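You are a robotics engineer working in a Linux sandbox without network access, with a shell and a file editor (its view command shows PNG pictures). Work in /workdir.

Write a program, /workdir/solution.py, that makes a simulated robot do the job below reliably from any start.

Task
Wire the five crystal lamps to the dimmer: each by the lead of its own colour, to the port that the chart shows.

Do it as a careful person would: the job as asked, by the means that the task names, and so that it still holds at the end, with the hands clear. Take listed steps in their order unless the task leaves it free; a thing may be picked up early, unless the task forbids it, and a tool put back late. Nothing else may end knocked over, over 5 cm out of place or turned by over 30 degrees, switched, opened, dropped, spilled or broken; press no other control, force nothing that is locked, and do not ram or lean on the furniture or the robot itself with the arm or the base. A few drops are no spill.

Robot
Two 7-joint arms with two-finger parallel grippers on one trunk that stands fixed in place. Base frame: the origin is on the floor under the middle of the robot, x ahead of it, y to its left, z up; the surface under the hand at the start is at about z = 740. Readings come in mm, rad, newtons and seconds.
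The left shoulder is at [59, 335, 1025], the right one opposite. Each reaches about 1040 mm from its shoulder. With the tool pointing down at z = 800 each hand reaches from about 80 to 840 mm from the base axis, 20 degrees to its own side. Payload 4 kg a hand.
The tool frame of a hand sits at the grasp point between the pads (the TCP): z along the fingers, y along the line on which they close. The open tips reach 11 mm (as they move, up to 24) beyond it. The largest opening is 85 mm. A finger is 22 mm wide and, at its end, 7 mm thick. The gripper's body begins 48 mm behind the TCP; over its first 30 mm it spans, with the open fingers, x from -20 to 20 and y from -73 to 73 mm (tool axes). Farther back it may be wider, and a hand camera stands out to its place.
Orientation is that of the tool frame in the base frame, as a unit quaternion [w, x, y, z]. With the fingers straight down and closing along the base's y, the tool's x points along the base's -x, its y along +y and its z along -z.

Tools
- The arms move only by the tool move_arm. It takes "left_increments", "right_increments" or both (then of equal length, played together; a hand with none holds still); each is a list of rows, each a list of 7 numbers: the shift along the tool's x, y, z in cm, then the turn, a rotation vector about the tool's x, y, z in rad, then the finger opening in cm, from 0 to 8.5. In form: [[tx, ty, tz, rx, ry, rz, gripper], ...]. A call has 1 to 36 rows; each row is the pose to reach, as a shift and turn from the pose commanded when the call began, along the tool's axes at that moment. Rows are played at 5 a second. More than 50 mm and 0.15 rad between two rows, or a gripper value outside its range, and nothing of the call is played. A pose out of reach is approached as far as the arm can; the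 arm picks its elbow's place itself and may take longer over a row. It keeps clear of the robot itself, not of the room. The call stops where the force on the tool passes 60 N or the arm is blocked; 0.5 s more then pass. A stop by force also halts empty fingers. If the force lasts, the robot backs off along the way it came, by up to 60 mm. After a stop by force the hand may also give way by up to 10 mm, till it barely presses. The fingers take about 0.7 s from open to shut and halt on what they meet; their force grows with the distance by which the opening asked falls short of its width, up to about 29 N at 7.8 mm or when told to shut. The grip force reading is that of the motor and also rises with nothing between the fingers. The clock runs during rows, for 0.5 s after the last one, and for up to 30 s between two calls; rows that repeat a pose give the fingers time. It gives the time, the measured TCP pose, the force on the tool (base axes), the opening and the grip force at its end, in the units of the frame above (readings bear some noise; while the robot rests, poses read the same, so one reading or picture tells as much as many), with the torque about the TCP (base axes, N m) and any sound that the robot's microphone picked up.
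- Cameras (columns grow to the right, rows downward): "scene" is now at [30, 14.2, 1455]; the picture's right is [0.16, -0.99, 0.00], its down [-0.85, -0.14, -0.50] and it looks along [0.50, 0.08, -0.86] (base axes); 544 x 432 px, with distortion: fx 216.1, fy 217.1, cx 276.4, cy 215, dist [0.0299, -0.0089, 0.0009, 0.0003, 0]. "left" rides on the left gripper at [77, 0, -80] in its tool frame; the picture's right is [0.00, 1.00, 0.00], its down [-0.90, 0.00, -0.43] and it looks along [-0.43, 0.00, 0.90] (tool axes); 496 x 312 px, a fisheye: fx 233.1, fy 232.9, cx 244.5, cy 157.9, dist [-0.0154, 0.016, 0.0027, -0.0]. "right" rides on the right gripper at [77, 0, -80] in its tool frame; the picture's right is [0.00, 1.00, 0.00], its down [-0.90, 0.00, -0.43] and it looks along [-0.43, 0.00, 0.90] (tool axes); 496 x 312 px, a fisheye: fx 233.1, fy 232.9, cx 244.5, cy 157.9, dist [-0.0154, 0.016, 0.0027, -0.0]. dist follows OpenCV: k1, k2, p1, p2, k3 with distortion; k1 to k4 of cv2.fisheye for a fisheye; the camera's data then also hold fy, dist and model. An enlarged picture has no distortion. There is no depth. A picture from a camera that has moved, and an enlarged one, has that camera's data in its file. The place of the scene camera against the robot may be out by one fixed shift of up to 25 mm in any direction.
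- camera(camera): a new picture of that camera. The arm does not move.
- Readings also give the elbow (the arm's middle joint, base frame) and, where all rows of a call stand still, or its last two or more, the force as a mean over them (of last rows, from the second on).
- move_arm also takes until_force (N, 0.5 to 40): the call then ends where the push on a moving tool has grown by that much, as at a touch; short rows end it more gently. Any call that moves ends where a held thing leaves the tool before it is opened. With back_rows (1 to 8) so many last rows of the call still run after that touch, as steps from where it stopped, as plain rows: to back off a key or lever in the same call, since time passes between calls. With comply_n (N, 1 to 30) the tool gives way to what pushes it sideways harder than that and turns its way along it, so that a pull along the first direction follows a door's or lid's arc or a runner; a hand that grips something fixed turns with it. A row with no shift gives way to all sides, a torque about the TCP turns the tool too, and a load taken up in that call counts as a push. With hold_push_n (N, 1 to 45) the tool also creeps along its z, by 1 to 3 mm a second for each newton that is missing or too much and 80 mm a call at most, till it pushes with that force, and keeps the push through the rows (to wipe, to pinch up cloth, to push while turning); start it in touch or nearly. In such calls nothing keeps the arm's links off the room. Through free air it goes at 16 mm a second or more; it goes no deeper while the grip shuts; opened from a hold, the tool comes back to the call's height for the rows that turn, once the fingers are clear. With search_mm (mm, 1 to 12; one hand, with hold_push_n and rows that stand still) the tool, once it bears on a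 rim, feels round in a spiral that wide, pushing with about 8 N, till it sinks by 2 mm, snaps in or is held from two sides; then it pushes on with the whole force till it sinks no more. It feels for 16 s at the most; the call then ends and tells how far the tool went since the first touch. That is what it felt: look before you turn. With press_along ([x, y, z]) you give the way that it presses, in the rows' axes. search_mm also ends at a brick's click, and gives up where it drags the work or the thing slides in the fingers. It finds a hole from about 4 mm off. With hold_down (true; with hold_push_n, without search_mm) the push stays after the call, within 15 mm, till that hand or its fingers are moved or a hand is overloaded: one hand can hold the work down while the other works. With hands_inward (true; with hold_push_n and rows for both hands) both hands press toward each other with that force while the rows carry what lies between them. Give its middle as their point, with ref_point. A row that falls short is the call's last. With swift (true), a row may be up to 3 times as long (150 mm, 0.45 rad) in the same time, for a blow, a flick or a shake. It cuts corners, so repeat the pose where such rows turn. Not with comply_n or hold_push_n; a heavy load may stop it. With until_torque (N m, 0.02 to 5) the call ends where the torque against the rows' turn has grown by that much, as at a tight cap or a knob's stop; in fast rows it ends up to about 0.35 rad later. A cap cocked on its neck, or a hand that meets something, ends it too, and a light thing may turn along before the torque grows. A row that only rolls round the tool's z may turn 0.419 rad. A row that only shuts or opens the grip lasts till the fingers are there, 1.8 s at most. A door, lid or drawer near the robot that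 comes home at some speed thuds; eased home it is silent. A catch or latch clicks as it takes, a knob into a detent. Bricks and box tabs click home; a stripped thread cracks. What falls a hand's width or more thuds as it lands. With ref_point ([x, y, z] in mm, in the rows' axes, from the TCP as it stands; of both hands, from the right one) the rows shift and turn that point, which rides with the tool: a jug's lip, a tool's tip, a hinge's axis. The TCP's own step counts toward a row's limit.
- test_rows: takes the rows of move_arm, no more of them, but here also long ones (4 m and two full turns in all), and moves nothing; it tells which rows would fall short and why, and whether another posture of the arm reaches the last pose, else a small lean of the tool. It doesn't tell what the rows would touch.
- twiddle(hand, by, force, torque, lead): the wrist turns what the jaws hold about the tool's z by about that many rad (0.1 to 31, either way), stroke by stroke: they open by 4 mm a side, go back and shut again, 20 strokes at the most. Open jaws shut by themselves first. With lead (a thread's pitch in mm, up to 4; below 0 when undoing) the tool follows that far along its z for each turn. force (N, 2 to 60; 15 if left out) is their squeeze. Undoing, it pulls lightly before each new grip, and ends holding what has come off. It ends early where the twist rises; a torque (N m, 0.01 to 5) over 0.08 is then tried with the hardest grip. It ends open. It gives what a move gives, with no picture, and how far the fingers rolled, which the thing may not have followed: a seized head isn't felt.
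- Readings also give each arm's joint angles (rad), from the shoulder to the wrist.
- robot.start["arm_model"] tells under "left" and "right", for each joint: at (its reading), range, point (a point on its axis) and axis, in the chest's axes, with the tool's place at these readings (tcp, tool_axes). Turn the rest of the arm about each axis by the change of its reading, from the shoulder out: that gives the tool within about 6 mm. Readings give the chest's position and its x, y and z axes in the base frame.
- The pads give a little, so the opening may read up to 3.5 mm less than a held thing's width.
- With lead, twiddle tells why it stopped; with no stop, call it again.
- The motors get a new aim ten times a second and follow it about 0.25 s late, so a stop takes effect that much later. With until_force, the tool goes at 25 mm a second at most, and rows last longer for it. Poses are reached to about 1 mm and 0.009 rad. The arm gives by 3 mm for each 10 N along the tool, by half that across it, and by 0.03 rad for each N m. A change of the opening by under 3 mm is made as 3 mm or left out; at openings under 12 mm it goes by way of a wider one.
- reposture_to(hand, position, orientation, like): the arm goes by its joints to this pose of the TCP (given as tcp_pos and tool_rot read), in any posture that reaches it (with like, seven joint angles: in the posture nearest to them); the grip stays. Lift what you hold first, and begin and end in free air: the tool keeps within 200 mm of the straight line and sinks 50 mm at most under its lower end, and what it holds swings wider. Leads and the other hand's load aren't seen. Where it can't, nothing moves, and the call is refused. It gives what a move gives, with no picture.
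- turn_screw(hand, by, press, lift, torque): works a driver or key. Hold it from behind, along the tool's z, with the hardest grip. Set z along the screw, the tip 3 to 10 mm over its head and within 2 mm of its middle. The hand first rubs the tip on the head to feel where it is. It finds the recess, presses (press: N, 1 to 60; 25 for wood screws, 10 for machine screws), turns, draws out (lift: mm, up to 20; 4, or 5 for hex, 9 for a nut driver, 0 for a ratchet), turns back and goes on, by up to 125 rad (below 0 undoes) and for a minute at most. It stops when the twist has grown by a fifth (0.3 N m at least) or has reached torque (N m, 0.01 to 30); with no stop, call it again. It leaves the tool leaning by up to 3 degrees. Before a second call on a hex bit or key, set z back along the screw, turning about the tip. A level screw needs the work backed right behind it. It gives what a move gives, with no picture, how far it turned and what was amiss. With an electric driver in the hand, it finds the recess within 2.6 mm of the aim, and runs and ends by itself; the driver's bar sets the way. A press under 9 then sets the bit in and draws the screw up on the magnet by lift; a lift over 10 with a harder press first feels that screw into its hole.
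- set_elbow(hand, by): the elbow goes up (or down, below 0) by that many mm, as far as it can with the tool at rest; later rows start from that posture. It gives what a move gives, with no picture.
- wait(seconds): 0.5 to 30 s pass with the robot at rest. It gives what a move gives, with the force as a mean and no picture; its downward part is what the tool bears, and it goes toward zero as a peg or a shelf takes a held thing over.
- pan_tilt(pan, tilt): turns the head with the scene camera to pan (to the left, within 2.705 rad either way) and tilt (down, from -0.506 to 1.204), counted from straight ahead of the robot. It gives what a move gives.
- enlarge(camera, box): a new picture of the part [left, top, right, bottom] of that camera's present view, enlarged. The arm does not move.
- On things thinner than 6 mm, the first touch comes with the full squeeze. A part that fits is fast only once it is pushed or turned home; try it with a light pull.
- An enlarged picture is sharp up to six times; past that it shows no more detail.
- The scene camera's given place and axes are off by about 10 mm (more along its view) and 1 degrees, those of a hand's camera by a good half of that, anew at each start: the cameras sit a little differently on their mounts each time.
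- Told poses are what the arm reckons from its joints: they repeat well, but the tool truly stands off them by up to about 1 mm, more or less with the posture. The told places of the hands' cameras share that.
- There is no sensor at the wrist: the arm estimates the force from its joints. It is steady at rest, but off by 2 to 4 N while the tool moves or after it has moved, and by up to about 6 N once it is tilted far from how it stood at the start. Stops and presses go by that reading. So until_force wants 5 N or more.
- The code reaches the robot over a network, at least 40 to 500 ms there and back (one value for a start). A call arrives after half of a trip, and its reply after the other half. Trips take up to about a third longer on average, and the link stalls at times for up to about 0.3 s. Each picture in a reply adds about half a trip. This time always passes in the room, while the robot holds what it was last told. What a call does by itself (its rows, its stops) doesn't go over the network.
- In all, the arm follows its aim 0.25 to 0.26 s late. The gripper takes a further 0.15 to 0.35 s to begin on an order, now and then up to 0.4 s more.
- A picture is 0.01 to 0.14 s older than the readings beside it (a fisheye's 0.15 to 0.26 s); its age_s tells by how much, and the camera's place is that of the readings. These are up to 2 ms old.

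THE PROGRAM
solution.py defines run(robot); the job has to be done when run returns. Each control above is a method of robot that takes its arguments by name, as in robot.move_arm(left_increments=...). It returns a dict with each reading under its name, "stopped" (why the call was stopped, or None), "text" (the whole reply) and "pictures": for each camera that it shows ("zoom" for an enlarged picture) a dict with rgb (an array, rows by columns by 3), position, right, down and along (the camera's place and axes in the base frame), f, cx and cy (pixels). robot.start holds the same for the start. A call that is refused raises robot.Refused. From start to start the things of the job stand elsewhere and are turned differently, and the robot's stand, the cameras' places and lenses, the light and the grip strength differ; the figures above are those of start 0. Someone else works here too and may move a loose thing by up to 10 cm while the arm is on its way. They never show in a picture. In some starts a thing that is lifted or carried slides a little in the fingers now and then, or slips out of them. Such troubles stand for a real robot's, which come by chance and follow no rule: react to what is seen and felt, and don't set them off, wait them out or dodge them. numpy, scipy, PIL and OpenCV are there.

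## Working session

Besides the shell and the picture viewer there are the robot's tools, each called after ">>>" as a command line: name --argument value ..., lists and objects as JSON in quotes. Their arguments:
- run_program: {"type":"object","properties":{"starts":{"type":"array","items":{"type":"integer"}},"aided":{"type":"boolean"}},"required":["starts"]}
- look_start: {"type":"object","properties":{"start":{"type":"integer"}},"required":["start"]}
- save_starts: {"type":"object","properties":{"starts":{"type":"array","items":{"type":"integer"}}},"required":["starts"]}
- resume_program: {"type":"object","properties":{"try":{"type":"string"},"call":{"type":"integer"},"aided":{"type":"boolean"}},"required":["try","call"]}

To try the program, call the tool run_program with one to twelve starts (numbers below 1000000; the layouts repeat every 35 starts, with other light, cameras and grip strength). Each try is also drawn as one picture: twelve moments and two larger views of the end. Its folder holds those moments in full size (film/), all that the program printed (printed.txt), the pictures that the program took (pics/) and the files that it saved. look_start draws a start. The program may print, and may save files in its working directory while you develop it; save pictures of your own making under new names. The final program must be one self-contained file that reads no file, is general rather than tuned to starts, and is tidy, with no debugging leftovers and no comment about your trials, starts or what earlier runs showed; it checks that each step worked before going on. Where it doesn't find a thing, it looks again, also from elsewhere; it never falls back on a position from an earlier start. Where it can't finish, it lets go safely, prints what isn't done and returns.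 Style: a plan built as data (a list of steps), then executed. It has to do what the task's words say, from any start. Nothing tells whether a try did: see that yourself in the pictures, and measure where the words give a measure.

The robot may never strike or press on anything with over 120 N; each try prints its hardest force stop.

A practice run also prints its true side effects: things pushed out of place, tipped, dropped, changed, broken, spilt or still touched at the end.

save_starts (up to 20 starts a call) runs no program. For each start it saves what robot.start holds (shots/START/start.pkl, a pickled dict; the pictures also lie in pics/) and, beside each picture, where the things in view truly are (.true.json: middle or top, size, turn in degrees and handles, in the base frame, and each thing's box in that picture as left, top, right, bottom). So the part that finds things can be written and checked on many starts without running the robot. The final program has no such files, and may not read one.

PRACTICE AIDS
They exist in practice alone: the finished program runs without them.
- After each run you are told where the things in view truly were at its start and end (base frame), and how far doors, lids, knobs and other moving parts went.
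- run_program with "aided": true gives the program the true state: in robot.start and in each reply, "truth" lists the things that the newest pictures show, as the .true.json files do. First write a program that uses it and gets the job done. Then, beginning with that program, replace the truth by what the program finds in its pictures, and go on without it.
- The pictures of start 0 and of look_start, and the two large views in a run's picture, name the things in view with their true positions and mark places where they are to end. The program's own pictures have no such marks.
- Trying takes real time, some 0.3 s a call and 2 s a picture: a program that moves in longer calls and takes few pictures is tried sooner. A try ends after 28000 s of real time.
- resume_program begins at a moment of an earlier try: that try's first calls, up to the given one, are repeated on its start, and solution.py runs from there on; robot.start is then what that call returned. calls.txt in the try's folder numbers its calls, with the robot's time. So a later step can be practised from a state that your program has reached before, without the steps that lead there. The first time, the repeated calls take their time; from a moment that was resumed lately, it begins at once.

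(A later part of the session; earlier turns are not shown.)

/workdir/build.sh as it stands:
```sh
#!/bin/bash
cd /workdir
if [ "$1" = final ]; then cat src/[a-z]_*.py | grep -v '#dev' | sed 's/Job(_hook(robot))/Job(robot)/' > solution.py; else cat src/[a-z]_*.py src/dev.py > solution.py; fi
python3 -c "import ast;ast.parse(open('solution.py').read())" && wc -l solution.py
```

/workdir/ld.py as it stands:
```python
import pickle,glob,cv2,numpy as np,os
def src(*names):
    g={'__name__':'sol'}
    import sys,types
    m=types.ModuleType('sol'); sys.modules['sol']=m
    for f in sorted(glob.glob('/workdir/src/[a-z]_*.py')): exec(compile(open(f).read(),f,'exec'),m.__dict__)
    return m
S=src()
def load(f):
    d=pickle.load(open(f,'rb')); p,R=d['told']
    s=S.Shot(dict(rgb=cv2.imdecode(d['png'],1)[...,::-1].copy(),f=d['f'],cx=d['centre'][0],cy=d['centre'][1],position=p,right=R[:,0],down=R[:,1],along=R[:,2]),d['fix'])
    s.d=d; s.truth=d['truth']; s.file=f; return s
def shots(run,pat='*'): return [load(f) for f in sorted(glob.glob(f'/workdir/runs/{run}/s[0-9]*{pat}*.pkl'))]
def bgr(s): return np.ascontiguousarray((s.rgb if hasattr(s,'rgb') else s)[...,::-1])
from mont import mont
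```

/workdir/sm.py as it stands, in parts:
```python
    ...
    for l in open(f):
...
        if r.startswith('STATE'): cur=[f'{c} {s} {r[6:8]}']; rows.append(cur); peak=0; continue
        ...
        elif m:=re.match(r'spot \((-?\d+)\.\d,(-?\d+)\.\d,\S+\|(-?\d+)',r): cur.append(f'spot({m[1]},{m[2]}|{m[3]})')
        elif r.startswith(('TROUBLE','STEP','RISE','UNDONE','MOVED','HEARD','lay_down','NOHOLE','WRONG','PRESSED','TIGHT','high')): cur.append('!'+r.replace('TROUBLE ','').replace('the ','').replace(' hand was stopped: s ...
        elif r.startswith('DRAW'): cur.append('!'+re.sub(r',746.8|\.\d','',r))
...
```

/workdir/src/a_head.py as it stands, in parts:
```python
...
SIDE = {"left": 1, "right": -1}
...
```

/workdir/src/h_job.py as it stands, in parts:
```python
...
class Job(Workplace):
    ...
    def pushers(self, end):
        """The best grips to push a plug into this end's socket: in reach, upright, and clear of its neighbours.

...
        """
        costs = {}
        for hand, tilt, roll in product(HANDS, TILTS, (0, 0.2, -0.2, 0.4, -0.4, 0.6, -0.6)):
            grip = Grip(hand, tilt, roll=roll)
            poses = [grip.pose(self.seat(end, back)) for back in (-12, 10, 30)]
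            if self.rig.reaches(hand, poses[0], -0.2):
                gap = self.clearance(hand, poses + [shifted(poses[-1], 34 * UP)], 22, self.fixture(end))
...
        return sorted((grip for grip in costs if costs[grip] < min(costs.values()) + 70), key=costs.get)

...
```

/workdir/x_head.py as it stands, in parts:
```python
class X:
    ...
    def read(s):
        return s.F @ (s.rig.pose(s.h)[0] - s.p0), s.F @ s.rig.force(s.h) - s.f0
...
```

```bash
cd /workdir && cat > ed.py <<'E'
def sub(path, *pairs):
    s=open(path).read()
    for a,b in pairs:
        assert s.count(a)==1,(path,a,s.count(a))
        s=s.replace(a,b)
    open(path,'w').write(s)
def cut(path,a,b,new):
    s=open(path).read(); i=s.index(a); j=s.index(b,i) if b else len(s); open(path,'w').write(s[:i]+new+s[j:])
E
python3 - <<'E'
from ed import *
sub('src/h_job.py',('''in reach, upright, and clear of its neighbours."""
''','''in reach, upright, and clear of its neighbours.

        At the dimmer, the hand keeps and leans to its own side, which leaves room for the other one.
        """
'''),
("                costs[grip] = 900 * tilt + 400 * abs(roll) + 15 * max(0, 12 - gap)\n",
"""                lean, across = (-0.2 * SIDE[hand], SIDE[hand] * (3 - end.port) < 0) if end.port else (0.0, False)
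                costs[grip] = 900 * tilt + 400 * abs(roll - lean) + 15 * max(0, 12 - gap) + 200 * across
"""))
s=open('sm.py').read()
s=s.replace("""        elif m:=re.match(r'pitch (\\S+)',r):
            if abs(float(m[1]))>1.8: cur.append('p'+m[1])""","""        elif m:=re.match(r'hold \\S+ \\S+ (\\S+) (\\S+)',r):
            if last.startswith('shut'):
                if abs(float(m[2]))>3: cur.append('p'+m[2])
                if abs(float(m[1])-.5)>3: cur.append('sh'+m[1])
        elif r.startswith('HELD'): cur.append('H' if 'True' in r else '!NOTHELD')
        elif r.startswith('retake'): cur.append('re'+re.sub(r',746.8|\\.\\d','',r[7:]))
        elif r.startswith('AGAIN'): cur.append('!AG'+('+' if 'True' in r else '-'))""")
s=s.replace("l=l.rstrip(); c,s,t,rest=l.split(' ',3); r=rest.strip()","last=r if 'r' in dir() else ''; l=l.rstrip(); c,s,t,rest=l.split(' ',3); r=rest.strip()")
s=s.replace("'PRESSED','short'","'PRESSED','TIGHT','high'").replace(".replace('the ','')[:60]",".replace('the ','').replace(' hand was stopped: stopped in','').replace(': force on tool changed by as much as was asked','')[:44]")
open('sm.py','w').write(s)
E
./build.sh; python3 t13.py | cut -c1-150
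```

```text
1915 solution.py
031_start5 [654.  36.] 1 p:r0.1/r0.17 o:l0.1/l0.17 b:r0.1/r0.17 w:l0.1/l0.17 g:r0.1/r0.17
     1l:30g34w23 2l:0g19w23 3l:30g14w15 3r:0g26w15 4r:30g26w22 5r:30g26w25 1
033_start0 [606.  39.] -8 p:l0.1/r0.1/l0.17/r0.17 o:l0.1/l0.17 b:r0.1/r0.17 w:l0.1/l0.17 g:r0.1/r0.1r0.2/r0.17
     1l:0g26w22 2l:0g28w16 3l:0g16w17 3r:0g24w19 4r:0g26w22 5r:0g26w22 1
033_start1 [711.  32.] -10 p:r0.1/r0.17 o:l0.17 b:r0.1/r0.17 w:l0.1/l0.17 g:r0.1/r0.17
     1l:120g21w21 1r:- 2l:60g22w17 3l:30g19w19 3r:- 4r:60g25w28 5r:30g19w17 1
033_start2 [669.  84.] 14 p:r0.1/r0.17 o:l0.1/l0.17 b:r0.1/r0.17 w:l0.1/l0.17 g:r0.1/r0.17
     1l:30g25w24 2l:60g25w17 3l:60g25w16 3r:0g16w21 4r:0g27w22 5r:30g26w25 1
033_start3 [602. -73.] 15 p:r0.1r-0.2/l0.17r-0.2/r o:l0.1/l0.17 b:r0.1/r0.17 w:l0.1/r0.1/l0.17/r0.17 g:r0.1/r0.1r0.2
     1l:30g26w25 2l:30g21w15 3l:60g22w27 3r:0g29w22 4r:0g25w16 5r:0g19w16 1
033_start4 [606. -21.] -11 p:r0.1/r0.17 o:l0.1r-0.2/l0.1/l0.17r- b:r0.1/r0.17 w:l0.1/l0.17 g:r0.1/r0.17
     1l:0g28w22 2l:0g28w22 3l:0g16w21 3r:0g26w17 4r:0g26w22 5r:30g26w25 1
033_start6 [620. -23.] 1 p:r0.1/r0.17 o:l0.1/l0.17 b:r0.1/r0.17 w:l0.1/l0.17/r0.17 g:r0.1/r0.17
     1l:0g27w20 2l:0g26w16 3l:0g16w25 3r:0g23w16 4r:30g26w23 5r:30g18w19 1
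033_start7 [706. -25.] -3 p:r0.1/r0.17 o:l0.1r-0.6 b:r0.1/r0.17 w:l0.1/l0.17 g:r0.1/r0.17
     1l:30g27w23 2l:30g30w22 3l:0g12w15 3r:30g24w17 4r:30g26w23 5r:30g27w24 1
033_start8 [610. -20.] 0 p:r0.1/r0.17 o:l0.1/l0.17 b:r0.1/r0.17 w:l0.1/l0.17/r0.17 g:r0.1/r0.17
     1l:0g27w22 2l:0g27w21 3l:0g26w18 3r:0g27w20 4r:0g27w22 5r:30g26w25 1
```

>>> run_program --starts '[4,7,8]' --aided true

```text
start 4: the program ran to its end; ended at 975 s after 492 calls; force stops 0; side effects: none; picture: runs/034_start4/film.png
truly, at the start (base frame, mm): orange lead middle [398.0, 188.0, 744.0]; orange plug middle [542.0, 195.0, 747.0], turned -111.0 degrees; orange plug middle [502.0, 85.0, 747.0], turned -111.0 degrees; white lead middle [395.0, -306.0, 743.0]; white plug middle [540.0, -311.0, 747.0], turned -116.0 degrees; white plug middle [489.0, -416.0, 747.0], turned -116.0 degrees; purple lead middle [374.0, -126.0, 743.0]; purple plug middle [472.0, -20.0, 747.0], turned -69.0 degrees; purple plug middle [520.0, -126.0, 747.0], turned -66.0 degrees; blue lead middle [443.0, 275.0, 743.0]; blue plug middle [510.0, 405.0, 747.0], turned -51.0 degrees; blue plug middle [583.0, 314.0, 747.0], turned -51.0 degrees; green lead middle [367.0, -19.0, 743.0]; green plug middle [503.0, 30.0, 747.0], turned -93.0 degrees; green plug middle [496.0, -86.0, 747.0], turned -94.0 degrees; amethyst lamp middle [684.0, -201.0, 827.0], turned -93.0 degrees
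truly, at the end (base frame, mm): orange lead middle [503.0, 150.0, 752.0]; orange plug middle [639.0, 293.0, 770.0], turned -59.0 degrees; orange plug middle [600.0, 16.0, 770.0], turned -100.0 degrees; white lead middle [474.0, 65.0, 753.0]; white plug middle [605.0, 184.0, 770.0], turned -86.0 degrees; white plug middle [588.0, -56.0, 771.0], turned -101.0 degrees; purple lead middle [484.0, -71.0, 750.0]; purple plug middle [606.0, 50.0, 769.0], turned -99.0 degrees; purple plug middle [602.0, -201.0, 769.0], turned -92.0 degrees; blue lead middle [479.0, -152.0, 752.0]; blue plug middle [594.0, -20.0, 769.0], turned -100.0 degrees; blue plug middle [590.0, -305.0, 769.0], turned -95.0 degrees; green lead middle [493.0, -254.0, 752.0]; green plug middle [582.0, -92.0, 770.0], turned -98.0 degrees; green plug middle [611.0, -419.0, 770.0], turned -92.0 degrees; end ball middle [414.0, 550.0, 758.0], turned -90.0 degrees
Looking again: the blue plug does not sit cleanly in the fingers
Looking again: the fingers did not get down to the table
All five lamps are wired.
970.8 492

start 7: the program ran to its end; ended at 1362 s after 618 calls; force stops 0; side effects: none; picture: runs/034_start7/film.png
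truly, at the start (base frame, mm): orange lead middle [436.0, -7.0, 742.0]; orange plug middle [562.0, 74.0, 747.0], turned -81.0 degrees; orange plug middle [571.0, -38.0, 747.0], turned -79.0 degrees; white lead middle [464.0, -258.0, 743.0]; white plug middle [595.0, -195.0, 747.0], turned -87.0 degrees; white plug middle [599.0, -311.0, 747.0], turned -88.0 degrees; purple lead middle [482.0, -208.0, 743.0]; purple plug middle [603.0, -127.0, 747.0], turned -80.0 degrees; purple plug middle [624.0, -242.0, 747.0], turned -80.0 degrees; blue lead middle [558.0, 267.0, 743.0]; blue plug middle [633.0, 391.0, 747.0], turned -55.0 degrees; blue plug middle [700.0, 297.0, 747.0], turned -55.0 degrees; green lead middle [479.0, -7.0, 744.0]; green plug middle [619.0, 27.0, 747.0], turned -99.0 degrees; green plug middle [602.0, -85.0, 747.0], turned -100.0 degrees; agate lamp middle [791.0, -316.0, 822.0], turned -101.0 degrees
truly, at the end (base frame, mm): orange lead middle [652.0, 164.0, 751.0]; orange plug middle [822.0, 284.0, 770.0], turned -64.0 degrees; orange plug middle [695.0, 11.0, 769.0], turned -92.0 degrees; white lead middle [623.0, 17.0, 761.0]; white plug middle [696.0, 187.0, 770.0], turned 126.0 degrees; white plug middle [693.0, -61.0, 769.0], turned -92.0 degrees; purple lead middle [582.0, -84.0, 754.0]; purple plug middle [696.0, 46.0, 770.0], turned -91.0 degrees; purple plug middle [711.0, -201.0, 770.0], turned -91.0 degrees; blue lead middle [584.0, -155.0, 754.0]; blue plug middle [695.0, -25.0, 769.0], turned -92.0 degrees; blue plug middle [711.0, -301.0, 770.0], turned -101.0 degrees; green lead middle [614.0, -214.0, 758.0]; green plug middle [691.0, -97.0, 769.0], turned -93.0 degrees; green plug middle [689.0, -424.0, 770.0], turned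 -112.0 degrees; end ball middle [514.0, 550.0, 758.0], turned -90.0 degrees
Looking again: the left hand was stopped: stopped in row 4 (left hand): the force on the tool changed by as much as was asked; the commanded pose now lies on the row's line, as far along as the tool got
Looking again: the pin met nothing
Looking again: the blue plug does not sit cleanly in the fingers
All five lamps are wired.
1355.0 618

start 8: the program ran to its end; ended at 773 s after 430 calls; force stops 0; side effects: none; picture: runs/034_start8/film.png
truly, at the start (base frame, mm): orange lead middle [336.0, 153.0, 742.0]; orange plug middle [476.0, 181.0, 747.0], turned -102.0 degrees; orange plug middle [456.0, 71.0, 747.0], turned -106.0 degrees; white lead middle [336.0, -333.0, 743.0]; white plug middle [425.0, -219.0, 747.0], turned -61.0 degrees; white plug middle [481.0, -321.0, 747.0], turned -61.0 degrees; purple lead middle [432.0, -129.0, 743.0]; purple plug middle [550.0, -43.0, 747.0], turned -77.0 degrees; purple plug middle [575.0, -156.0, 747.0], turned -77.0 degrees; blue lead middle [373.0, 322.0, 743.0]; blue plug middle [512.0, 364.0, 747.0], turned -97.0 degrees; blue plug middle [498.0, 249.0, 747.0], turned -97.0 degrees; green lead middle [421.0, 124.0, 743.0]; green plug middle [563.0, 163.0, 747.0], turned -95.0 degrees; green plug middle [542.0, 50.0, 747.0], turned -96.0 degrees; selenite lamp middle [691.0, 188.0, 840.0], turned -68.0 degrees
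truly, at the end (base frame, mm): orange lead middle [488.0, 175.0, 753.0]; orange plug middle [596.0, 347.0, 770.0], turned -79.0 degrees; orange plug middle [594.0, 17.0, 770.0], turned -91.0 degrees; white lead middle [537.0, -27.0, 762.0]; white plug middle [621.0, 158.0, 770.0], turned -65.0 degrees; white plug middle [593.0, -57.0, 769.0], turned -87.0 degrees; purple lead middle [479.0, -74.0, 749.0]; purple plug middle [593.0, 52.0, 769.0], turned -89.0 degrees; purple plug middle [607.0, -199.0, 769.0], turned -93.0 degrees; blue lead middle [478.0, -162.0, 753.0]; blue plug middle [594.0, -19.0, 770.0], turned -91.0 degrees; blue plug middle [592.0, -310.0, 770.0], turned -91.0 degrees; green lead middle [539.0, -234.0, 765.0]; green plug middle [593.0, -92.0, 770.0], turned -89.0 degrees; green plug middle [608.0, -417.0, 770.0], turned 89.0 degrees; end ball middle [414.0, 550.0, 758.0], turned -90.0 degrees
Looking again: the green cord does not lie free there
Looking again: the green plug does not sit cleanly in the fingers
All five lamps are wired.
771.7 430
```

```bash
cd /workdir; ls; wc -l src/*; python3 sm.py 034
```

```text
base.py
build.sh
cal1.py
e1.py
e2.py
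e3.py
e4.py
e5.py
ed.py
exp_press.py
ld.py
lg.sh
mont.py
o1.txt
o2.txt
pics
pr.py
runs
shots
sm.py
solution.py
src
src_old1
src_old2
src_old3
st.py
start0
sv.py
t1.py
t10.py
t11.py
t12.py
t13.py
t2.py
t3.py
t4.py
t5.py
t6.py
t7.py
t8.py
t9.py
tv.py
v
x.sh
x_head.py
  144 src/a_head.py
  127 src/b_rig.py
  114 src/c_maps.py
  332 src/d_find.py
   66 src/dev.py
  193 src/e_measure.py
  136 src/f_hand.py
  294 src/g_scene.py
  509 src/h_job.py
 1915 total
== 034_start4 14 moves; peaks 20 15 13 6 15 15 20 12 6 22
c58 s30 gr (497,-85|-4) r0.1 =>L 20N
c87 s37 gr (465,-13|81) r0.1,y-0.2 p7.4 H =>5 15N
c121 s44 pu (521,-125|23) opt[16.8,14,70] r0.1,light re(556,-165|0) r0.1 =>L 13N
c155 s52 pu (485,-38|21) l0.1 H =>1 6N
c186 s59 or (501,85|-21) l0.1 !NOHOLE (606.4,-21.3,770.0|-10.0) [[606.4 -21 H =>2 15N
c223 s67 or (550,196|12) l0.1 =>L 15N
c252 s74 bl (582,313|39) l0.1 spot(556,194|22)
c267 s79 bl (559,193|21) opt[50,14,70] r0.1,light re(556,146|0) r0.1 =>L 20N
c306 s87 bl (419,125|97) opt[137,14,70] l0.1,light sh-11.6 re(532,86|0) l0.1 sh11.2 !blue plug does not sit cleanly in fingers
c325 s93 bl (514,76|47) opt[50,14,70] l0.1,light p8.6 re(544,-9|0) l0.1 !NOHOLE (606.2,-21.3,770.0|-10.0) [[601.3 -56 H =>3 12N
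c367 s102 wh (541,-311|-26) opt[151,14,70] !high [0.24 0.20 3.2] [-1.0 -0.30 7.8] None !fingers did not get down to table
c377 s106 wh (541,-311|-26) opt[149.5,64,70] r0.1,light spot(521,-225|-22)
c392 s111 wh (528,-227|-6) l0.1,y-0.4 p3.4 =>L 6N
c419 s118 wh (484,-255|-86) opt[53.8,14,70] r0.1,light p4.0 re(557,-165|-17) r0.1 p3.4 !NOHOLE (607.7,-21.3,770.0|-10.4) [] H =>4 22N FAIL r0.1 sh4.8 r0.1 !AG+
c492 t971 !END []
== 034_start7 18 moves; peaks 23 12 16 9 20 17 18 21 13 20 17
c58 s30 gr (601,-84|-10) r0.1 =>L 23N
c88 s37 gr (587,-2|65) r0.1,y-0.4 H =>5 12N
c122 s44 or (561,73|9) l0.1 =>L 16N
c152 s51 or (590,-67|-88) r0.1 spot(631,-49|0)
c167 s56 or !HEARD heard: thud (638,-51|-48) l0.1,y0.2 !NOTHELD =>2 9N
c201 s63 wh (593,-195|2) l0.17,y-0.4 spot(594,-74|0) !left row 4 (left hand); commanded pose now l
c218 s68 wh (600,-307|-20) fill0.72 opt[180.5,266,70] !DRAW white (600,-307|-20) 79 <r0,cord,y0> (556,-289|-21) (489,-311|12) cord 0.000 r0.1,cord w2.9
c235 s73 wh (533,-319|-13) r0.1 !NOHOLE (704.8,-26.2,770.0|-2.8) [[706.3 -25. !NOTHELD =>4 20N
c275 s81 wh (604,-89|7) opt[107.8,14.8,70] l0.1,light p-6.9 re(635,-49|0) l0.1 p-6.3 !NOHOLE (693.9,189.9,770.0|3.4) [] spot(599,-13|0) !pin met nothing
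c316 s90 wh (595,-2|-29) opt[50,14,70] l0.1,light re(575,-49|0) l0.1 p6.3 sh-7.6 l0.1 p7.4 =>L 17N FAIL re(659,106|-22) l0.1 sh-6.4 l0.1 !NOHOLE (693.0,189.0,770.0|3.1) [] =>L 18N
c402 s104 pu (623,-241|9) fill0.81 opt[133.8,137.8,70] !DRAW purple (623,-241|9) 47 <r0,cord,y0> (577,-247|9) (507,-247|0) cord 0.000 r0.1,cord w3.2
c418 s109 pu (554,-247|-0) r0.1 =>L 21N
c450 s116 pu (601,-126|-1) fill0.81 opt[190,174.5,70] !DRAW purple (601,-126|-1) 38 <l0,cord,y0> (554,-124|3) (504,-124|-0) cord 0.000 l0.1,cord w3.2
c466 s121 pu (561,-96|25) l0.1 p5.7 !NOTHELD =>1 13N
c500 s128 bl (699,295|35) l0.1 spot(513,153|0)
c515 s133 bl (517,151|-21) r0.1 =>L 20N
c545 s140 bl (562,115|79) opt[91.2,14.8,70] l0.1,light sh-6.4 re(549,45|11) l0.1 sh-8.0 l0.1 p8.6 sh7.4 !blue plug does not sit cleanly in fingers
c568 s147 bl (529,33|62) r0.1 !NOTHELD =>3 17N
c618 t1355 !END []
== 034_start8 12 moves; peaks 9 5 23 6 10 17 12 10 12 13
c58 s30 pu (576,-156|12) r0.1 =>L 9N
c83 s37 pu (550,-43|12) l0.1 H =>1 5N
c114 s44 wh (424,-218|29) l0.1 p-5.7 =>L 23N FAIL l0.1 !AG+
c161 s52 wh (487,-264|-81) r0.1 !NOHOLE (609.4,-19.1,770.0|-0.1) [[610.4 -91. H =>4 6N
c196 s60 gr (543,49|-6) fill0.69 opt[151.2,318.5,70] !DRAW green (543,49|-6) 296 <l0,cord,y0> (509,52|-1) (319,52|0) cord 68.2 !green cord does not lie free there
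c207 s65 gr (543,49|-6) fill0.69 opt[150.8,318.5,170] r0.1 !green plug does not sit cleanly in fingers
c219 s70 gr (564,163|-5) r0.1 H =>5 10N
c251 s77 gr (540,28|-14) opt[93,14,70] r0.1,light p-5.7 re(549,-20|0) r0.1 sh5.0 r0.1 =>L 17N
c290 s86 or (457,95|2) l0.1 !NOHOLE (611.3,-20.0,770.0|-0.4) [[609.9 -19. H =>2 12N
c326 s94 or (488,189|29) l0.1 =>L 10N
c353 s101 bl (500,249|-6) r0.17,y0.2 =>L 12N
c382 s108 bl (489,107|79) l0.1 p3.4 !NOHOLE (609.4,-19.2,770.0|-0.1) [] H =>3 13N
c430 t772 !END []
```

```bash
cd /workdir; cat src/h_job.py
```

```text
# ---------------------------------------------------------------------------------- the job

def dragged(cord, yaws):
    """A cord on the table, drawn by its first point toward each of these headings: how far, and where it lies."""
    links = np.linalg.norm(np.diff(cord, axis=0), axis=1)
    points = np.repeat(cord[:, None], len(yaws), 1)
    for draw in range(10, 221, 10):
        points[0] += [10 * heading(yaw) for yaw in yaws]
        for k, link in enumerate(links):
            step = points[k + 1] - points[k]
            points[k + 1] = points[k] + step * link / np.maximum(link, np.linalg.norm(step, axis=1, keepdims=True))
        if draw >= 50 and draw % 20:
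            yield draw, points


class Job(Workplace):
    """Wiring the leads. Each move of a plug begins with a fresh look at the whole table."""

    def __init__(self, robot):
        super().__init__(robot)
        self.failures = []

    def strikes(self, what, place):
        """How often this has failed at about this place."""
        return sum(what == failed and flat_distance(place.centre, point) < 20 for failed, point in self.failures)

    @contextmanager
    def attempt(self, what, place):
        try:
            yield
        except Trouble:
            self.failures.append((what, place.centre.copy()))
            raise

    def seats(self, colour):
        return [self.seat(end) for end in self.ends if end.colour == colour and end.plugged]

    def open_ends(self, *colours):
        return [end for end in self.ends if end.colour in colours and not end.plugged]

    # -- choosing

    def order(self):
        """The colours in an order in which few leads are drawn from under others or laid over loose plugs."""
        table = self.overview()
        lying = {colour: [plug.centre[1] for plug in table.plugs(colour, [])] for colour in COLOURS}
        covered = {colour: table.crossings(colour) for colour in COLOURS}

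        def harm(first, later):
            sockets = [self.seat(end).centre[1] for end in self.open_ends(first)]
            passed = sum(min(span) < y < max(span) for y in lying[later] for span in (sockets, sockets + lying[first]))
            return passed + 6 * (covered[first][later] > covered[later][first])

        harms = {pair: harm(*pair) for pair in permutations(COLOURS, 2)}
        return min(permutations(COLOURS), key=lambda order: sum(harms[pair] for pair in combinations(order, 2)))

    def next_move(self, plugs, ends):
        """Which plug goes to which socket now: so that the lead is not crossed over itself, nor its other plug dragged."""
        def cost(move):
            plug, end = move
            target = self.seat(end)
            total = 100 * sum(self.strikes(hand, target) for hand in HANDS)
            total += 150 * sum(self.strikes(what, plug) for what in ("look", "firm", "light", "pull"))
            for other, rest in product(plugs, ends):
                if other is not plug and rest is not end:
                    side = np.clip((plug.centre[1] - other.centre[1]) / 40, -1, 1)
                    total += 400 * max(0, -side * np.sign(target.centre[1] - self.seat(rest).centre[1]))
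                    total += np.clip(5 * (35 - side * (target.centre[1] - other.centre[1])), 0, 400)
                    total += 0.4 * flat_distance(target.centre, other.centre)
            return total

        return min(product(plugs, ends), key=cost)

    def pushers(self, end):
        """The best grips to push a plug into this end's socket: in reach, upright, and clear of its neighbours.

        At the dimmer, the hand keeps and leans to its own side, which leaves room for the other one.
        """
        costs = {}
        for hand, tilt, roll in product(HANDS, TILTS, (0, 0.2, -0.2, 0.4, -0.4, 0.6, -0.6)):
            grip = Grip(hand, tilt, roll=roll)
            poses = [grip.pose(self.seat(end, back)) for back in (-12, 10, 30)]
            if self.rig.reaches(hand, poses[0], -0.2):
                gap = self.clearance(hand, poses + [shifted(poses[-1], 34 * UP)], 22, self.fixture(end))
                lean, across = (-0.2 * SIDE[hand], SIDE[hand] * (3 - end.port) < 0) if end.port else (0.0, False)
                costs[grip] = 900 * tilt + 400 * abs(roll - lean) + 15 * max(0, 12 - gap) + 200 * across
        return sorted((grip for grip in costs if costs[grip] < min(costs.values()) + 70), key=costs.get)

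    def approach(self, plug, end, hands=HANDS):
        """The best grip with which one of these hands gets at this plug, if any does."""
        ways, seat, pushers = [], self.seat(end), self.pushers(end)
        for hand, tilt, turn in product(hands, TILTS, (0, 0.2, -0.2, 0.4, -0.4, np.pi)):
            grip = Grip(hand, tilt, "firm", turn)
            if self.can_take(grip, plug):
                strain = max(0, 80 + self.rig.overreach(hand, *grip.pose(seat))) + 120 * self.strikes(hand, seat)
                cost = min(strain, 400) if grip.among(pushers) else 900
                ways.append((cost + 900 * tilt + 150 * abs(turn), grip))
        return min(ways, key=lambda way: way[0], default=(0, None))[1]

    def choose_grip(self, plug, near, grip):
        """The firm grip if nothing is in its way, or a light one above cords that lie beside the plug, or None."""
        options = [(near.in_the_way(plug, grip.opening / 2 + 8) + 50 * self.strikes("firm", plug), grip),
                   (14 + 3 * near.in_the_way(plug, 6) + 50 * self.strikes("light", plug), replace(grip, kind="light", rise=4.5)),
                   (70 + 100 * self.strikes("pull", plug), None)]
        note("  options", [cost for cost, _ in options])  #dev
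        return min(options, key=lambda option: option[0])[1]

    # -- picking up

    def hover(self, colour, place, grip):
        """Look at a place on a lead from just above it. Returns the picture and the surroundings."""
        self.go(grip.hand, shifted(grip.pose(place), HOVER * UP), opening=grip.opening, rest=1)
        shot = self.rig.look(grip.hand, block(place.centre, place.yaw, (-70, 55), (-58, 58)))
        return shot, Surroundings(shot, colour, place, self.fixtures)

    def examine(self, colour, plug, grip):
        """Returns how this plug truly lies, and its surroundings."""
        shot, near = self.hover(colour, plug, grip)
        found = [(score - flat_distance(seen.centre, plug.centre) / 60, seen) for score, seen in spot_plugs(near.view, near.like)]
        if not found:
            raise Trouble(f"the {colour} plug is not where it was seen")
        seen = max(found, key=lambda option: option[0])[1]
        seen, filled = fit_plug(shot, Tones(shot.rgb, shot.scale(plug.centre)).likeness(colour), seen)
        note("examine", colour, grip, "head", plug, "fine", seen, filled, truth(shot, colour, seen))  #dev
        if filled < max(0.45, 0.65 - 0.1 * self.strikes("look", plug)):
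            raise Trouble(f"the {colour} plug could not be made out")
        return seen, near

    def holds(self, grip):
        """Whether the opening is that of one plug, or of one cord, between the pads."""
        low, high = (1.2, 4.8) if grip.kind == "cord" else (12.3, 14.8)
        return self.rig.opening[grip.hand] == 0 and low < self.rig.width(grip.hand) < high

    def check_hold(self, colour, grip, plug):
        """See that the plug is between the fingers, with no other cord on it. Returns the picture and its offsets."""
        shot = self.rig.look(grip.hand, block(plug.centre, plug.yaw, (-40, 45), (-22, 22)))
        shift, pitch = plug_offsets(shot, colour, plug)
        share = min(strange_share(shot, colour, place) for place in (plug, plug.advanced(shift)))
        note("  hold", self.rig.width(grip.hand), share, shift, np.degrees(pitch), truth(shot, colour, plug))  #dev
        if not self.holds(grip) or share > 0.1:
            raise Trouble(f"the {colour} plug does not sit cleanly in the fingers")
        return shot, shift, pitch

    def grasp(self, colour, place, grip, again=True):
        """Shut the open fingers on a plug or a cord; anew, if a plug proves to be off their middle.

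        Returns the grip as it was made, and where the plug is.
        """
        rig, hand, pose = self.rig, grip.hand, grip.pose(place)
        rig.move(hand, pose, step=8, rest=1, until_force=15)
        if rig.pose(hand)[0][2] - pose[0][2] > 3:
            note("  high", rig.pose(hand)[0] - pose[0], rig.force(hand), str(rig.reading["stopped"])[:60])  #dev
            raise Trouble("the fingers did not get down to the table")
        rig.move(hand, opening=0.0)
        miss = place.frame @ (rig.pose(hand)[0] - pose[0])
        note("  shut", grip, rig.width(hand), rig.force(hand), miss)  #dev
        made, shift = replace(grip, turn=0.0 if grip.forward else np.pi, rise=grip.rise + miss[2]), 0.0
        try:
            if not self.holds(grip):
                raise Trouble(f"the {colour} lead was not gripped cleanly")
            if grip.kind != "cord" and grip.forward:
                place = Plug(place.centre + miss[1] * place.frame[1], heading(place.yaw + grip.turn))
                _, shift, pitch = self.check_hold(colour, grip, place)
                made = replace(made, pitch=pitch if grip.kind == "firm" and abs(pitch) > 0.03 else 0.0)
        except Trouble:
            rig.move(hand, opening=grip.opening)
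            raise
        if again and grip.kind == "firm" and abs(shift - 0.5) > 3:
            rig.move(hand, opening=CAGE)
            return self.grasp(colour, place.advanced(shift), replace(grip, turn=0.0), False)
        return made, place

    def seize(self, colour, place, grip):
        """Come down from above on a plug or a cord and grasp it. Returns the grip as it was made."""
        self.rig.travel(grip.hand, shifted(grip.pose(place), 40 * UP), opening=grip.opening, until_force=15)
        return self.grasp(colour, place, grip)[0]

    def lift(self, grip, way_out=(0, 0, 0)):
        """Draw a gripped plug from under what lies on its nose, and lift it."""
        up = shifted(self.rig.aim[grip.hand], 6 * UP)
        out = shifted(up, way_out)
        self.rig.travel(grip.hand, up, out, shifted(out, (54 if grip.kind == "firm" else 18) * UP),
                        until_force=SNAG_FORCE + 2)

    # -- laying down

    def free_spot(self, table, plug, grip, end, takers):
        """A bare place where this grip can lay the plug, and where one of the takers can get at it."""
        own = table.mask[end.colour] & (np.linalg.norm(table.view.points - plug.centre, axis=-1) > 110)
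        room, seat, options = table.room(table.others(end.colour) | own), self.seat(end), []
        centres = at_height(self.dimmer.centre, PLUG_Z) + list(product(range(-230, -39, 12), range(-480, 481, 12), [0]))
        effort = ((0.5 if grip.kind == "firm" else 0.8) * np.linalg.norm(centres - plug.centre, axis=1)
                  + 0.25 * np.linalg.norm(centres - seat.centre, axis=1) + np.maximum(0, (plug.centre - centres) @ plug.axis))
        for home in self.seats(end.colour):
            effort += 3 * np.maximum(0, np.linalg.norm(centres - home.centre, axis=1) - 0.7 * LEAD)
        for what, point in self.failures:
            effort += 150 * (what == end.colour) * (np.linalg.norm(centres - point, axis=1) < 45)
        for yaw in np.unique(np.round(np.r_[-0.4, 0, 0.4, wrap(plug.yaw + np.array([-1.2, -0.6, 0, 0.6, 1.2]))], 1)):
            gaps = table.view.at(room, centres[:, None] + np.outer((-35, -20, -5, 10, 22), heading(yaw))).min(1)
            costs = (effort + 4 * np.maximum(0, 36 - gaps) + 25 * np.maximum(0, 24 - gaps)
                     + 50 * abs(yaw) + 30 * abs(wrap(yaw - plug.yaw)))
            options += [(cost, Plug(centre, heading(yaw))) for cost, centre in zip(costs, centres) if cost < 900]
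        spots = [spot for _, spot in sorted(options, key=lambda option: option[0])]
        for wanted in (takers, []):
            for spot in spots:
                near = [replace(spot, centre=spot.centre + [14, y, 0]) for y in (-15, 15)]
                if self.can_take(grip, spot, (0, 60)) and (not wanted or any(
                        all(self.can_take(replace(taker, roll=0.0), place) for place in near) for taker in wanted)):
                    return spot
        return plug

    def lay_down(self, grip, *spots, opening=24.0):
        """Put what the hand holds down at the first of these spots that its lead lets it get to, or else where it is."""
        rig, hand, grip = self.rig, grip.hand, replace(grip, pitch=0.0)
        for pose in map(grip.pose, spots):
            far = flat_distance(rig.aim[hand][0], pose[0]) > 110 or rig.aim[hand][0][2] > 810
            try:
                if rig.width(hand) > 1:
                    self.carry(hand, shifted(pose, (60 if far and grip.kind != "cord" else 24) * UP))
                break
            except Trouble as trouble:
                note("  lay_down", trouble, rig.force(hand))  #dev
        if rig.width(hand) > 1:
            position = rig.aim[hand][0]
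            below = grip.pose(grip.held(*rig.aim[hand]))
            below = at_height(below[0], pose[0][2] + 1.5), below[1]
            while self.clearance(hand, [below], grip.opening) < 0:
                below = shifted(below, [-10, 0, 0])
            rig.move(hand, (at_height(below[0], position[2]), below[1]), below, until_force=SNAG_FORCE)
        rig.move(hand, opening=opening)

    def retake(self, colour, grip, *spots):
        """Set the plug down between the barely opened fingers, and lift it with a new, firm grip. Returns that grip."""
        if not self.holds(grip):
            raise Trouble(f"the {colour} plug has slipped out")
        self.lay_down(grip, *spots, opening=CAGE)
        plug = replace(grip, pitch=0.0).held(*self.rig.pose(grip.hand))
        if plug.centre[2] > PLUG_Z + 8:
            raise Trouble(f"the {colour} plug could not be set down")
        grip, _ = self.grasp(colour, replace(plug, centre=at_height(plug.centre, PLUG_Z)), Grip(grip.hand, grip.tilt))
        self.lift(grip)
        return grip

    # -- freeing a plug

    def pulls(self, table, colour, plug):
        """Ways to draw a plug to a bare place by its cord: (cost, grip, place on the cord, where to pull that)."""
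        cord = table.trail(colour, plug.centre + 14 * plug.axis)
        others, homes = table.others(colour), self.seats(colour)
        apart, room, inland = table.distance(others), table.room(others), table.room(False)
        yaws = np.arange(20) * np.pi / 10
        for length in range(48, len(cord) - 15, 12):
            tangent = cord[length - 12] - cord[length + 12]
            place = Plug(cord[length], tangent / np.linalg.norm(tangent))
            gap = table.view.at(apart, cord[length - 15:length + 16]).min()
            grips = [Grip(hand, tilt, "cord", turn) for turn, tilt, hand in product((0, np.pi), TILTS, HANDS)]
            grips = list(islice((grip for grip in grips if self.can_take(grip, place)), 3))
            if gap < 7 or not grips or any(flat_distance(place.centre, home.centre) < 90 for home in homes):
                continue
            for draw, points in dragged(cord[length::-12], yaws):
                axes = (points[-1] - points[-4]) / np.linalg.norm(points[-1] - points[-4], axis=1, keepdims=True)
                spots = points[-1] - 15 * axes
                space = np.min([table.view.at(room, spots + ahead * axes) for ahead in (-25, 0, 20)], 0)
                costs = (0.3 * length + 0.4 * draw + 15 * max(0, 22 - gap) + 300 * self.strikes("cord", place)
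                         + 10 * np.maximum(0, 30 - space) + 40 * np.arccos(np.clip(axes[:, 0], -1, 1))
                         + 12 * np.maximum(0, 50 - np.linalg.norm(spots - plug.centre, axis=1))
                         + 200 * (table.view.at(inland, points[0]) < 5))
                for home in homes:
                    slack = max(LEAD - length - 80, flat_distance(place.centre, home.centre))
                    costs[np.linalg.norm(points[0] - home.centre, axis=1) > slack] = np.inf
                for k in np.argsort(costs)[:3]:
                    turn = np.clip(wrap(yaws[k] + np.pi - place.yaw), -0.6, 0.6)
                    goal = Plug(points[0, k].copy(), heading(place.yaw + turn))
                    yield from [(costs[k] + 10 * n, grip, place, goal) for n, grip in enumerate(grips) if costs[k] < np.inf]

    def draw_out(self, table, colour, plug):
        """Pull a plug that can't be gripped where it lies to a bare place."""
        ways = sorted(self.pulls(table, colour, plug), key=lambda way: way[0])
        self.failures.append(("pull", plug.centre.copy()))
        cost, grip, place, goal = next((way for way in ways if self.can_take(way[1], way[3], (0, 24))), (None,) * 4)
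        note("DRAW", colour, plug, cost, grip, place, goal)  #dev
        if grip is None:
            raise Trouble(f"the {colour} plug can't be got at")
        self.park(*[hand for hand in HANDS if hand != grip.hand])
        with self.attempt("cord", place):
            _, near = self.hover(colour, place, grip)
            cord = near.cord_near(place)
            note("  cord", cord, cord and near.in_the_way(cord, grip.opening / 2 + 8))  #dev
            if (cord is None or not self.can_take(grip, cord)
                    or near.in_the_way(cord, grip.opening / 2 + 8) > 12 * self.strikes("pull", plug)):
                raise Trouble(f"the {colour} cord does not lie free there")
            grip = self.seize(colour, cord, grip)
            self.rig.move(grip.hand, shifted(self.rig.aim[grip.hand], 18 * UP), until_force=SNAG_FORCE)
            self.lay_down(grip, goal, cord)

    # -- plugging in

    def sight_socket(self, end, grip):
        """Measure this end's socket from above, with the plug in the hand, on a line of sight past the fingers."""
        rig, hand, fixture = self.rig, grip.hand, self.fixture(end)
        socket = fixture.socket(end.port or 3)
        side, looks = np.sign(rig.pose(hand)[0][1] - socket[1]) or 1.0, 0
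        for up, aside in product((90, 110, 135, 160), (28 * side, -28 * side, 45 * side)):
            position, axes = shifted(grip.pose(self.seat(end, 34)), up * UP + aside * leftward(fixture.yaw))
            position = rig.within_reach(hand, position, axes)
            eye, target = rig.mount[hand][0], (socket - position) @ axes
            _, beside, beyond = eye + (target - eye) * eye[0] / (eye[0] - target[0])
            if looks == 3 or self.clearance(hand, [(position, axes)], 14) < 8 or beyond < FINGERTIP + 8 and abs(beside) < 28:
                continue
            self.carry(hand, (position, axes))
            if not self.holds(grip):
                raise Trouble(f"the {end.colour} plug has slipped out")
            note("  sight", str(end), up, aside, beside, beyond)  #dev
            if self.measure_socket(hand, fixture, end.port or 3):
                return
            looks += 1
        raise Trouble(f"the socket for {end} is not where it was seen")

    def line_up(self, end, grip):
        """With the plug just before its socket, measure once more how far to the side the hole lies."""
        fixture = self.fixture(end)
        shot, *_ = self.check_hold(end.colour, grip, grip.held(*self.rig.pose(grip.hand)))
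        misses = (shot.hit(socket_marks(shot, fixture), SOCKET_Z) - fixture.socket(end.port or 3)) @ fixture.frame.T
        note("  lined", misses, self.rig.force(grip.hand))  #dev
        for miss in misses:
            if np.linalg.norm(miss) < 7:
                fixture.centre = fixture.centre + miss[1] * fixture.frame[1]
                break

    def push_again(self, end, grip, plug, held, thrusts):
        """Grasp a plug that sits in its socket and push it, once for each thrust, until it snaps."""
        self.rig.heard.discard("snap")
        for thrust in thrusts:
            self.rig.move(grip.hand, opening=CAGE)
            _, plug = self.grasp(end.colour, plug, grip)
            push = Push(self.rig, grip, plug)
            push.press(0.0, 0.0, 2.0 if held else BEARING, thrust)
            note("  AGAIN", str(end), push.snapped, push.depth)  #dev
            plug = plug.advanced(push.depth)
            self.fixture(end).centre += max(0.0, (plug.centre - self.seat(end).centre) @ plug.axis - 2) * plug.axis
            if push.snapped:
                end.home = True
                break

    def plug_in(self, end, grip):
        """Feel the pin into its socket and push it home. The hand lets go if the plug stays in."""
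        rig, hand, fixture = self.rig, grip.hand, self.fixture(end)
        self.sight_socket(end, grip)
        self.go(hand, shifted(grip.pose(self.seat(end, 30)), 34 * UP), until_force=SNAG_FORCE)
        rig.travel(hand, grip.pose(self.seat(end, 23)), until_force=SNAG_FORCE, rest=1)
        with self.steadied(end, grip) as held:
            self.line_up(end, grip)
            push = Push(rig, grip, self.seat(end))
            rig.heard.discard("snap")
            try:
                for up in (0.3, 3.0, -2.4):
                    mouth = push.enter(up)
                    if mouth is not None:
                        push.press(mouth + 6.5, up, 2.0 if held else BEARING, 10.0)
                        end.plugged = push.snapped or push.sticks()
                        break
                note("  RESULT", str(end), grip.hand, push.snapped, "depth", push.depth, "stuck", end.plugged, "roll", grip.roll)  #dev
                if end.plugged and not push.snapped:
                    self.push_again(end, grip, self.seat(end, 2 - push.depth), held, (12.0, 14.0, 16.0))
                elif end.plugged and not held:
                    fixture.centre = fixture.centre + max(0.0, push.depth - 3) * fixture.frame[0]
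            finally:
                end.home = push.snapped
                end.plugged |= end.home
                if end.plugged:
                    rig.move(hand, opening=22.0)
                else:
                    push.through((min(-23, push.depth), 0, 0))

    def press_home(self, end, thrust):
        """Go back to a plug that sits in its socket and push it. Returns whether it snapped."""
        rig, seat, grip = self.rig, self.seat(end, 4), self.pushers(end)[0]
        self.park(OTHER[grip.hand])
        self.go(grip.hand, shifted(grip.pose(seat), 50 * UP - 10 * seat.axis), opening=22.0)
        rig.travel(grip.hand, shifted(grip.pose(seat), 25 * UP), grip.pose(seat), until_force=SNAG_FORCE)
        with self.steadied(end, grip) as held:
            try:
                self.push_again(end, grip, seat, held, [thrust])
            finally:
                rig.move(grip.hand, opening=22.0)
        self.rise(grip.hand)
        note("PRESSED", str(end), "snap" in rig.heard)  #dev
        return "snap" in rig.heard

    # -- whole leads

    def advance(self, table, colour):
        """Bring one loose plug of this lead to a socket, or to a place from which it can be taken there."""
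        plugs = table.plugs(colour, self.seats(colour), lambda plug: 0.25 * self.strikes("pull", plug))
        note("loose", colour, plugs)  #dev
        if not plugs:
            raise Trouble(f"no loose {colour} plug was found")
        plug, end = self.next_move(plugs, self.open_ends(colour))
        grip = self.approach(plug, end) if self.strikes("look", plug) <= self.strikes("pull", plug) else None
        if grip:
            with self.attempt("look", plug):
                seen, near = self.examine(colour, plug, grip)
                if abs(wrap(seen.yaw - plug.yaw)) > 0.6 and self.approach(seen, end, [grip.hand]):
                    seen, near = self.examine(colour, seen, self.approach(seen, end, [grip.hand]))
            plug, grip = seen, self.approach(seen, end, [grip.hand])
        grip = grip and self.choose_grip(plug, near, grip)
        if grip is None:
            return self.draw_out(table, colour, plug)
        with self.attempt(grip.kind, plug):
            grip = self.seize(colour, plug, grip)
        self.deliver(table, plug, end, grip, -near.way_out(plug) * plug.axis)

    def deliver(self, table, plug, end, grip, way_out):
        """Take a gripped plug to its socket if this hand can push it in there, or else to where another can take it."""
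        pushers = self.pushers(end)
        self.failures += [(end.colour, plug.centre), (grip.kind, plug.centre)]
        try:
            self.lift(grip, way_out)
            for again in range(3 if grip.among(pushers) else 0):
                if again or grip.kind == "light":
                    spot = self.free_spot(table, plug, grip, end, [])
                    note("  retake", spot)  #dev
                    self.failures.append((end.colour, spot.centre))
                    grip = self.retake(end.colour, grip, spot, plug)
                self.failures.append((grip.hand, self.seat(end).centre))
                self.plug_in(end, grip.among(pushers))
                if end.plugged:
                    break
        finally:
            if self.rig.opening[grip.hand] == 0:
                spot = self.free_spot(table, plug, grip, end, pushers)
                note("  spot", spot)  #dev
                self.lay_down(grip, spot, plug)

    def connect(self, colour):
        """Plug both ends of this lead in."""
        for _ in range(14):
            try:
                if self.open_ends(colour):
                    save_state(self, colour)  #dev
                    table = self.overview()
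                    self.advance(table, colour)
            except (Trouble, self.rig.robot.Refused) as trouble:
                note("TROUBLE", trouble)  #dev
                print(f"Looking again: {trouble}")
        if self.open_ends(colour):
            raise Trouble(f"the {colour} lead is not fully plugged in")

    def inspect(self):
        """Look over all connections, and push the plugs that may not be home: after a pop, it may be any."""
        self.overview()
        for end in self.ends:
            if end.plugged and not end.home:
                self.press_home(end, 14.0)
        if "pop" in self.rig.heard:
            any(self.press_home(end, 0.0) for end in self.ends if end.plugged)
            self.rig.heard.discard("pop")
            self.overview()


# ---------------------------------------------------------------------------------- the plan

@dataclass
class Step:
    name: str
    action: callable
    tries: int = 1
    essential: bool = False


def preparation(job):
    return [Step("find the dimmer and the lamps", job.survey, 2, True),
            Step("read the chart", job.study_chart, 2, True),
            *[Step(f"calibrate the {hand} camera", partial(job.calibrate, hand), 3, True) for hand in HANDS],
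            Step("align the head camera", job.align_head, 3, True)]


def wiring(job):
    """All leads, then an inspection; the later rounds only mend what is still or again undone."""
    leads = [Step(f"connect the {colour} lead", partial(job.connect, colour)) for colour in job.order()]
    return 3 * (leads + [Step("inspect the connections", job.inspect, 2)])


def execute(plan, errors):
    for step in plan:
        for left in reversed(range(step.tries)):
            try:
                step.action()
                break
            except errors as trouble:
                note("STEP", step.name, trouble)  #dev
                print(f"Could not {step.name}: {trouble}")
                if step.essential and not left:
                    raise


def run(robot):
    job, errors = Job(_hook(robot)), (Trouble, robot.Refused)
    try:
        execute(preparation(job), errors)
        execute(wiring(job), errors)
    except errors as trouble:
        print(f"Giving up: {trouble}")
    execute([Step("clear the hands", job.park, 2)], errors)
    undone = [str(end) for end in job.ends if not end.home] if job.ends else ["any of the wiring"]
    print("Not done: " + "; ".join(undone) if undone else "All five lamps are wired.")
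    note("END", undone); print(_log["t"], _log["calls"])  #dev
```

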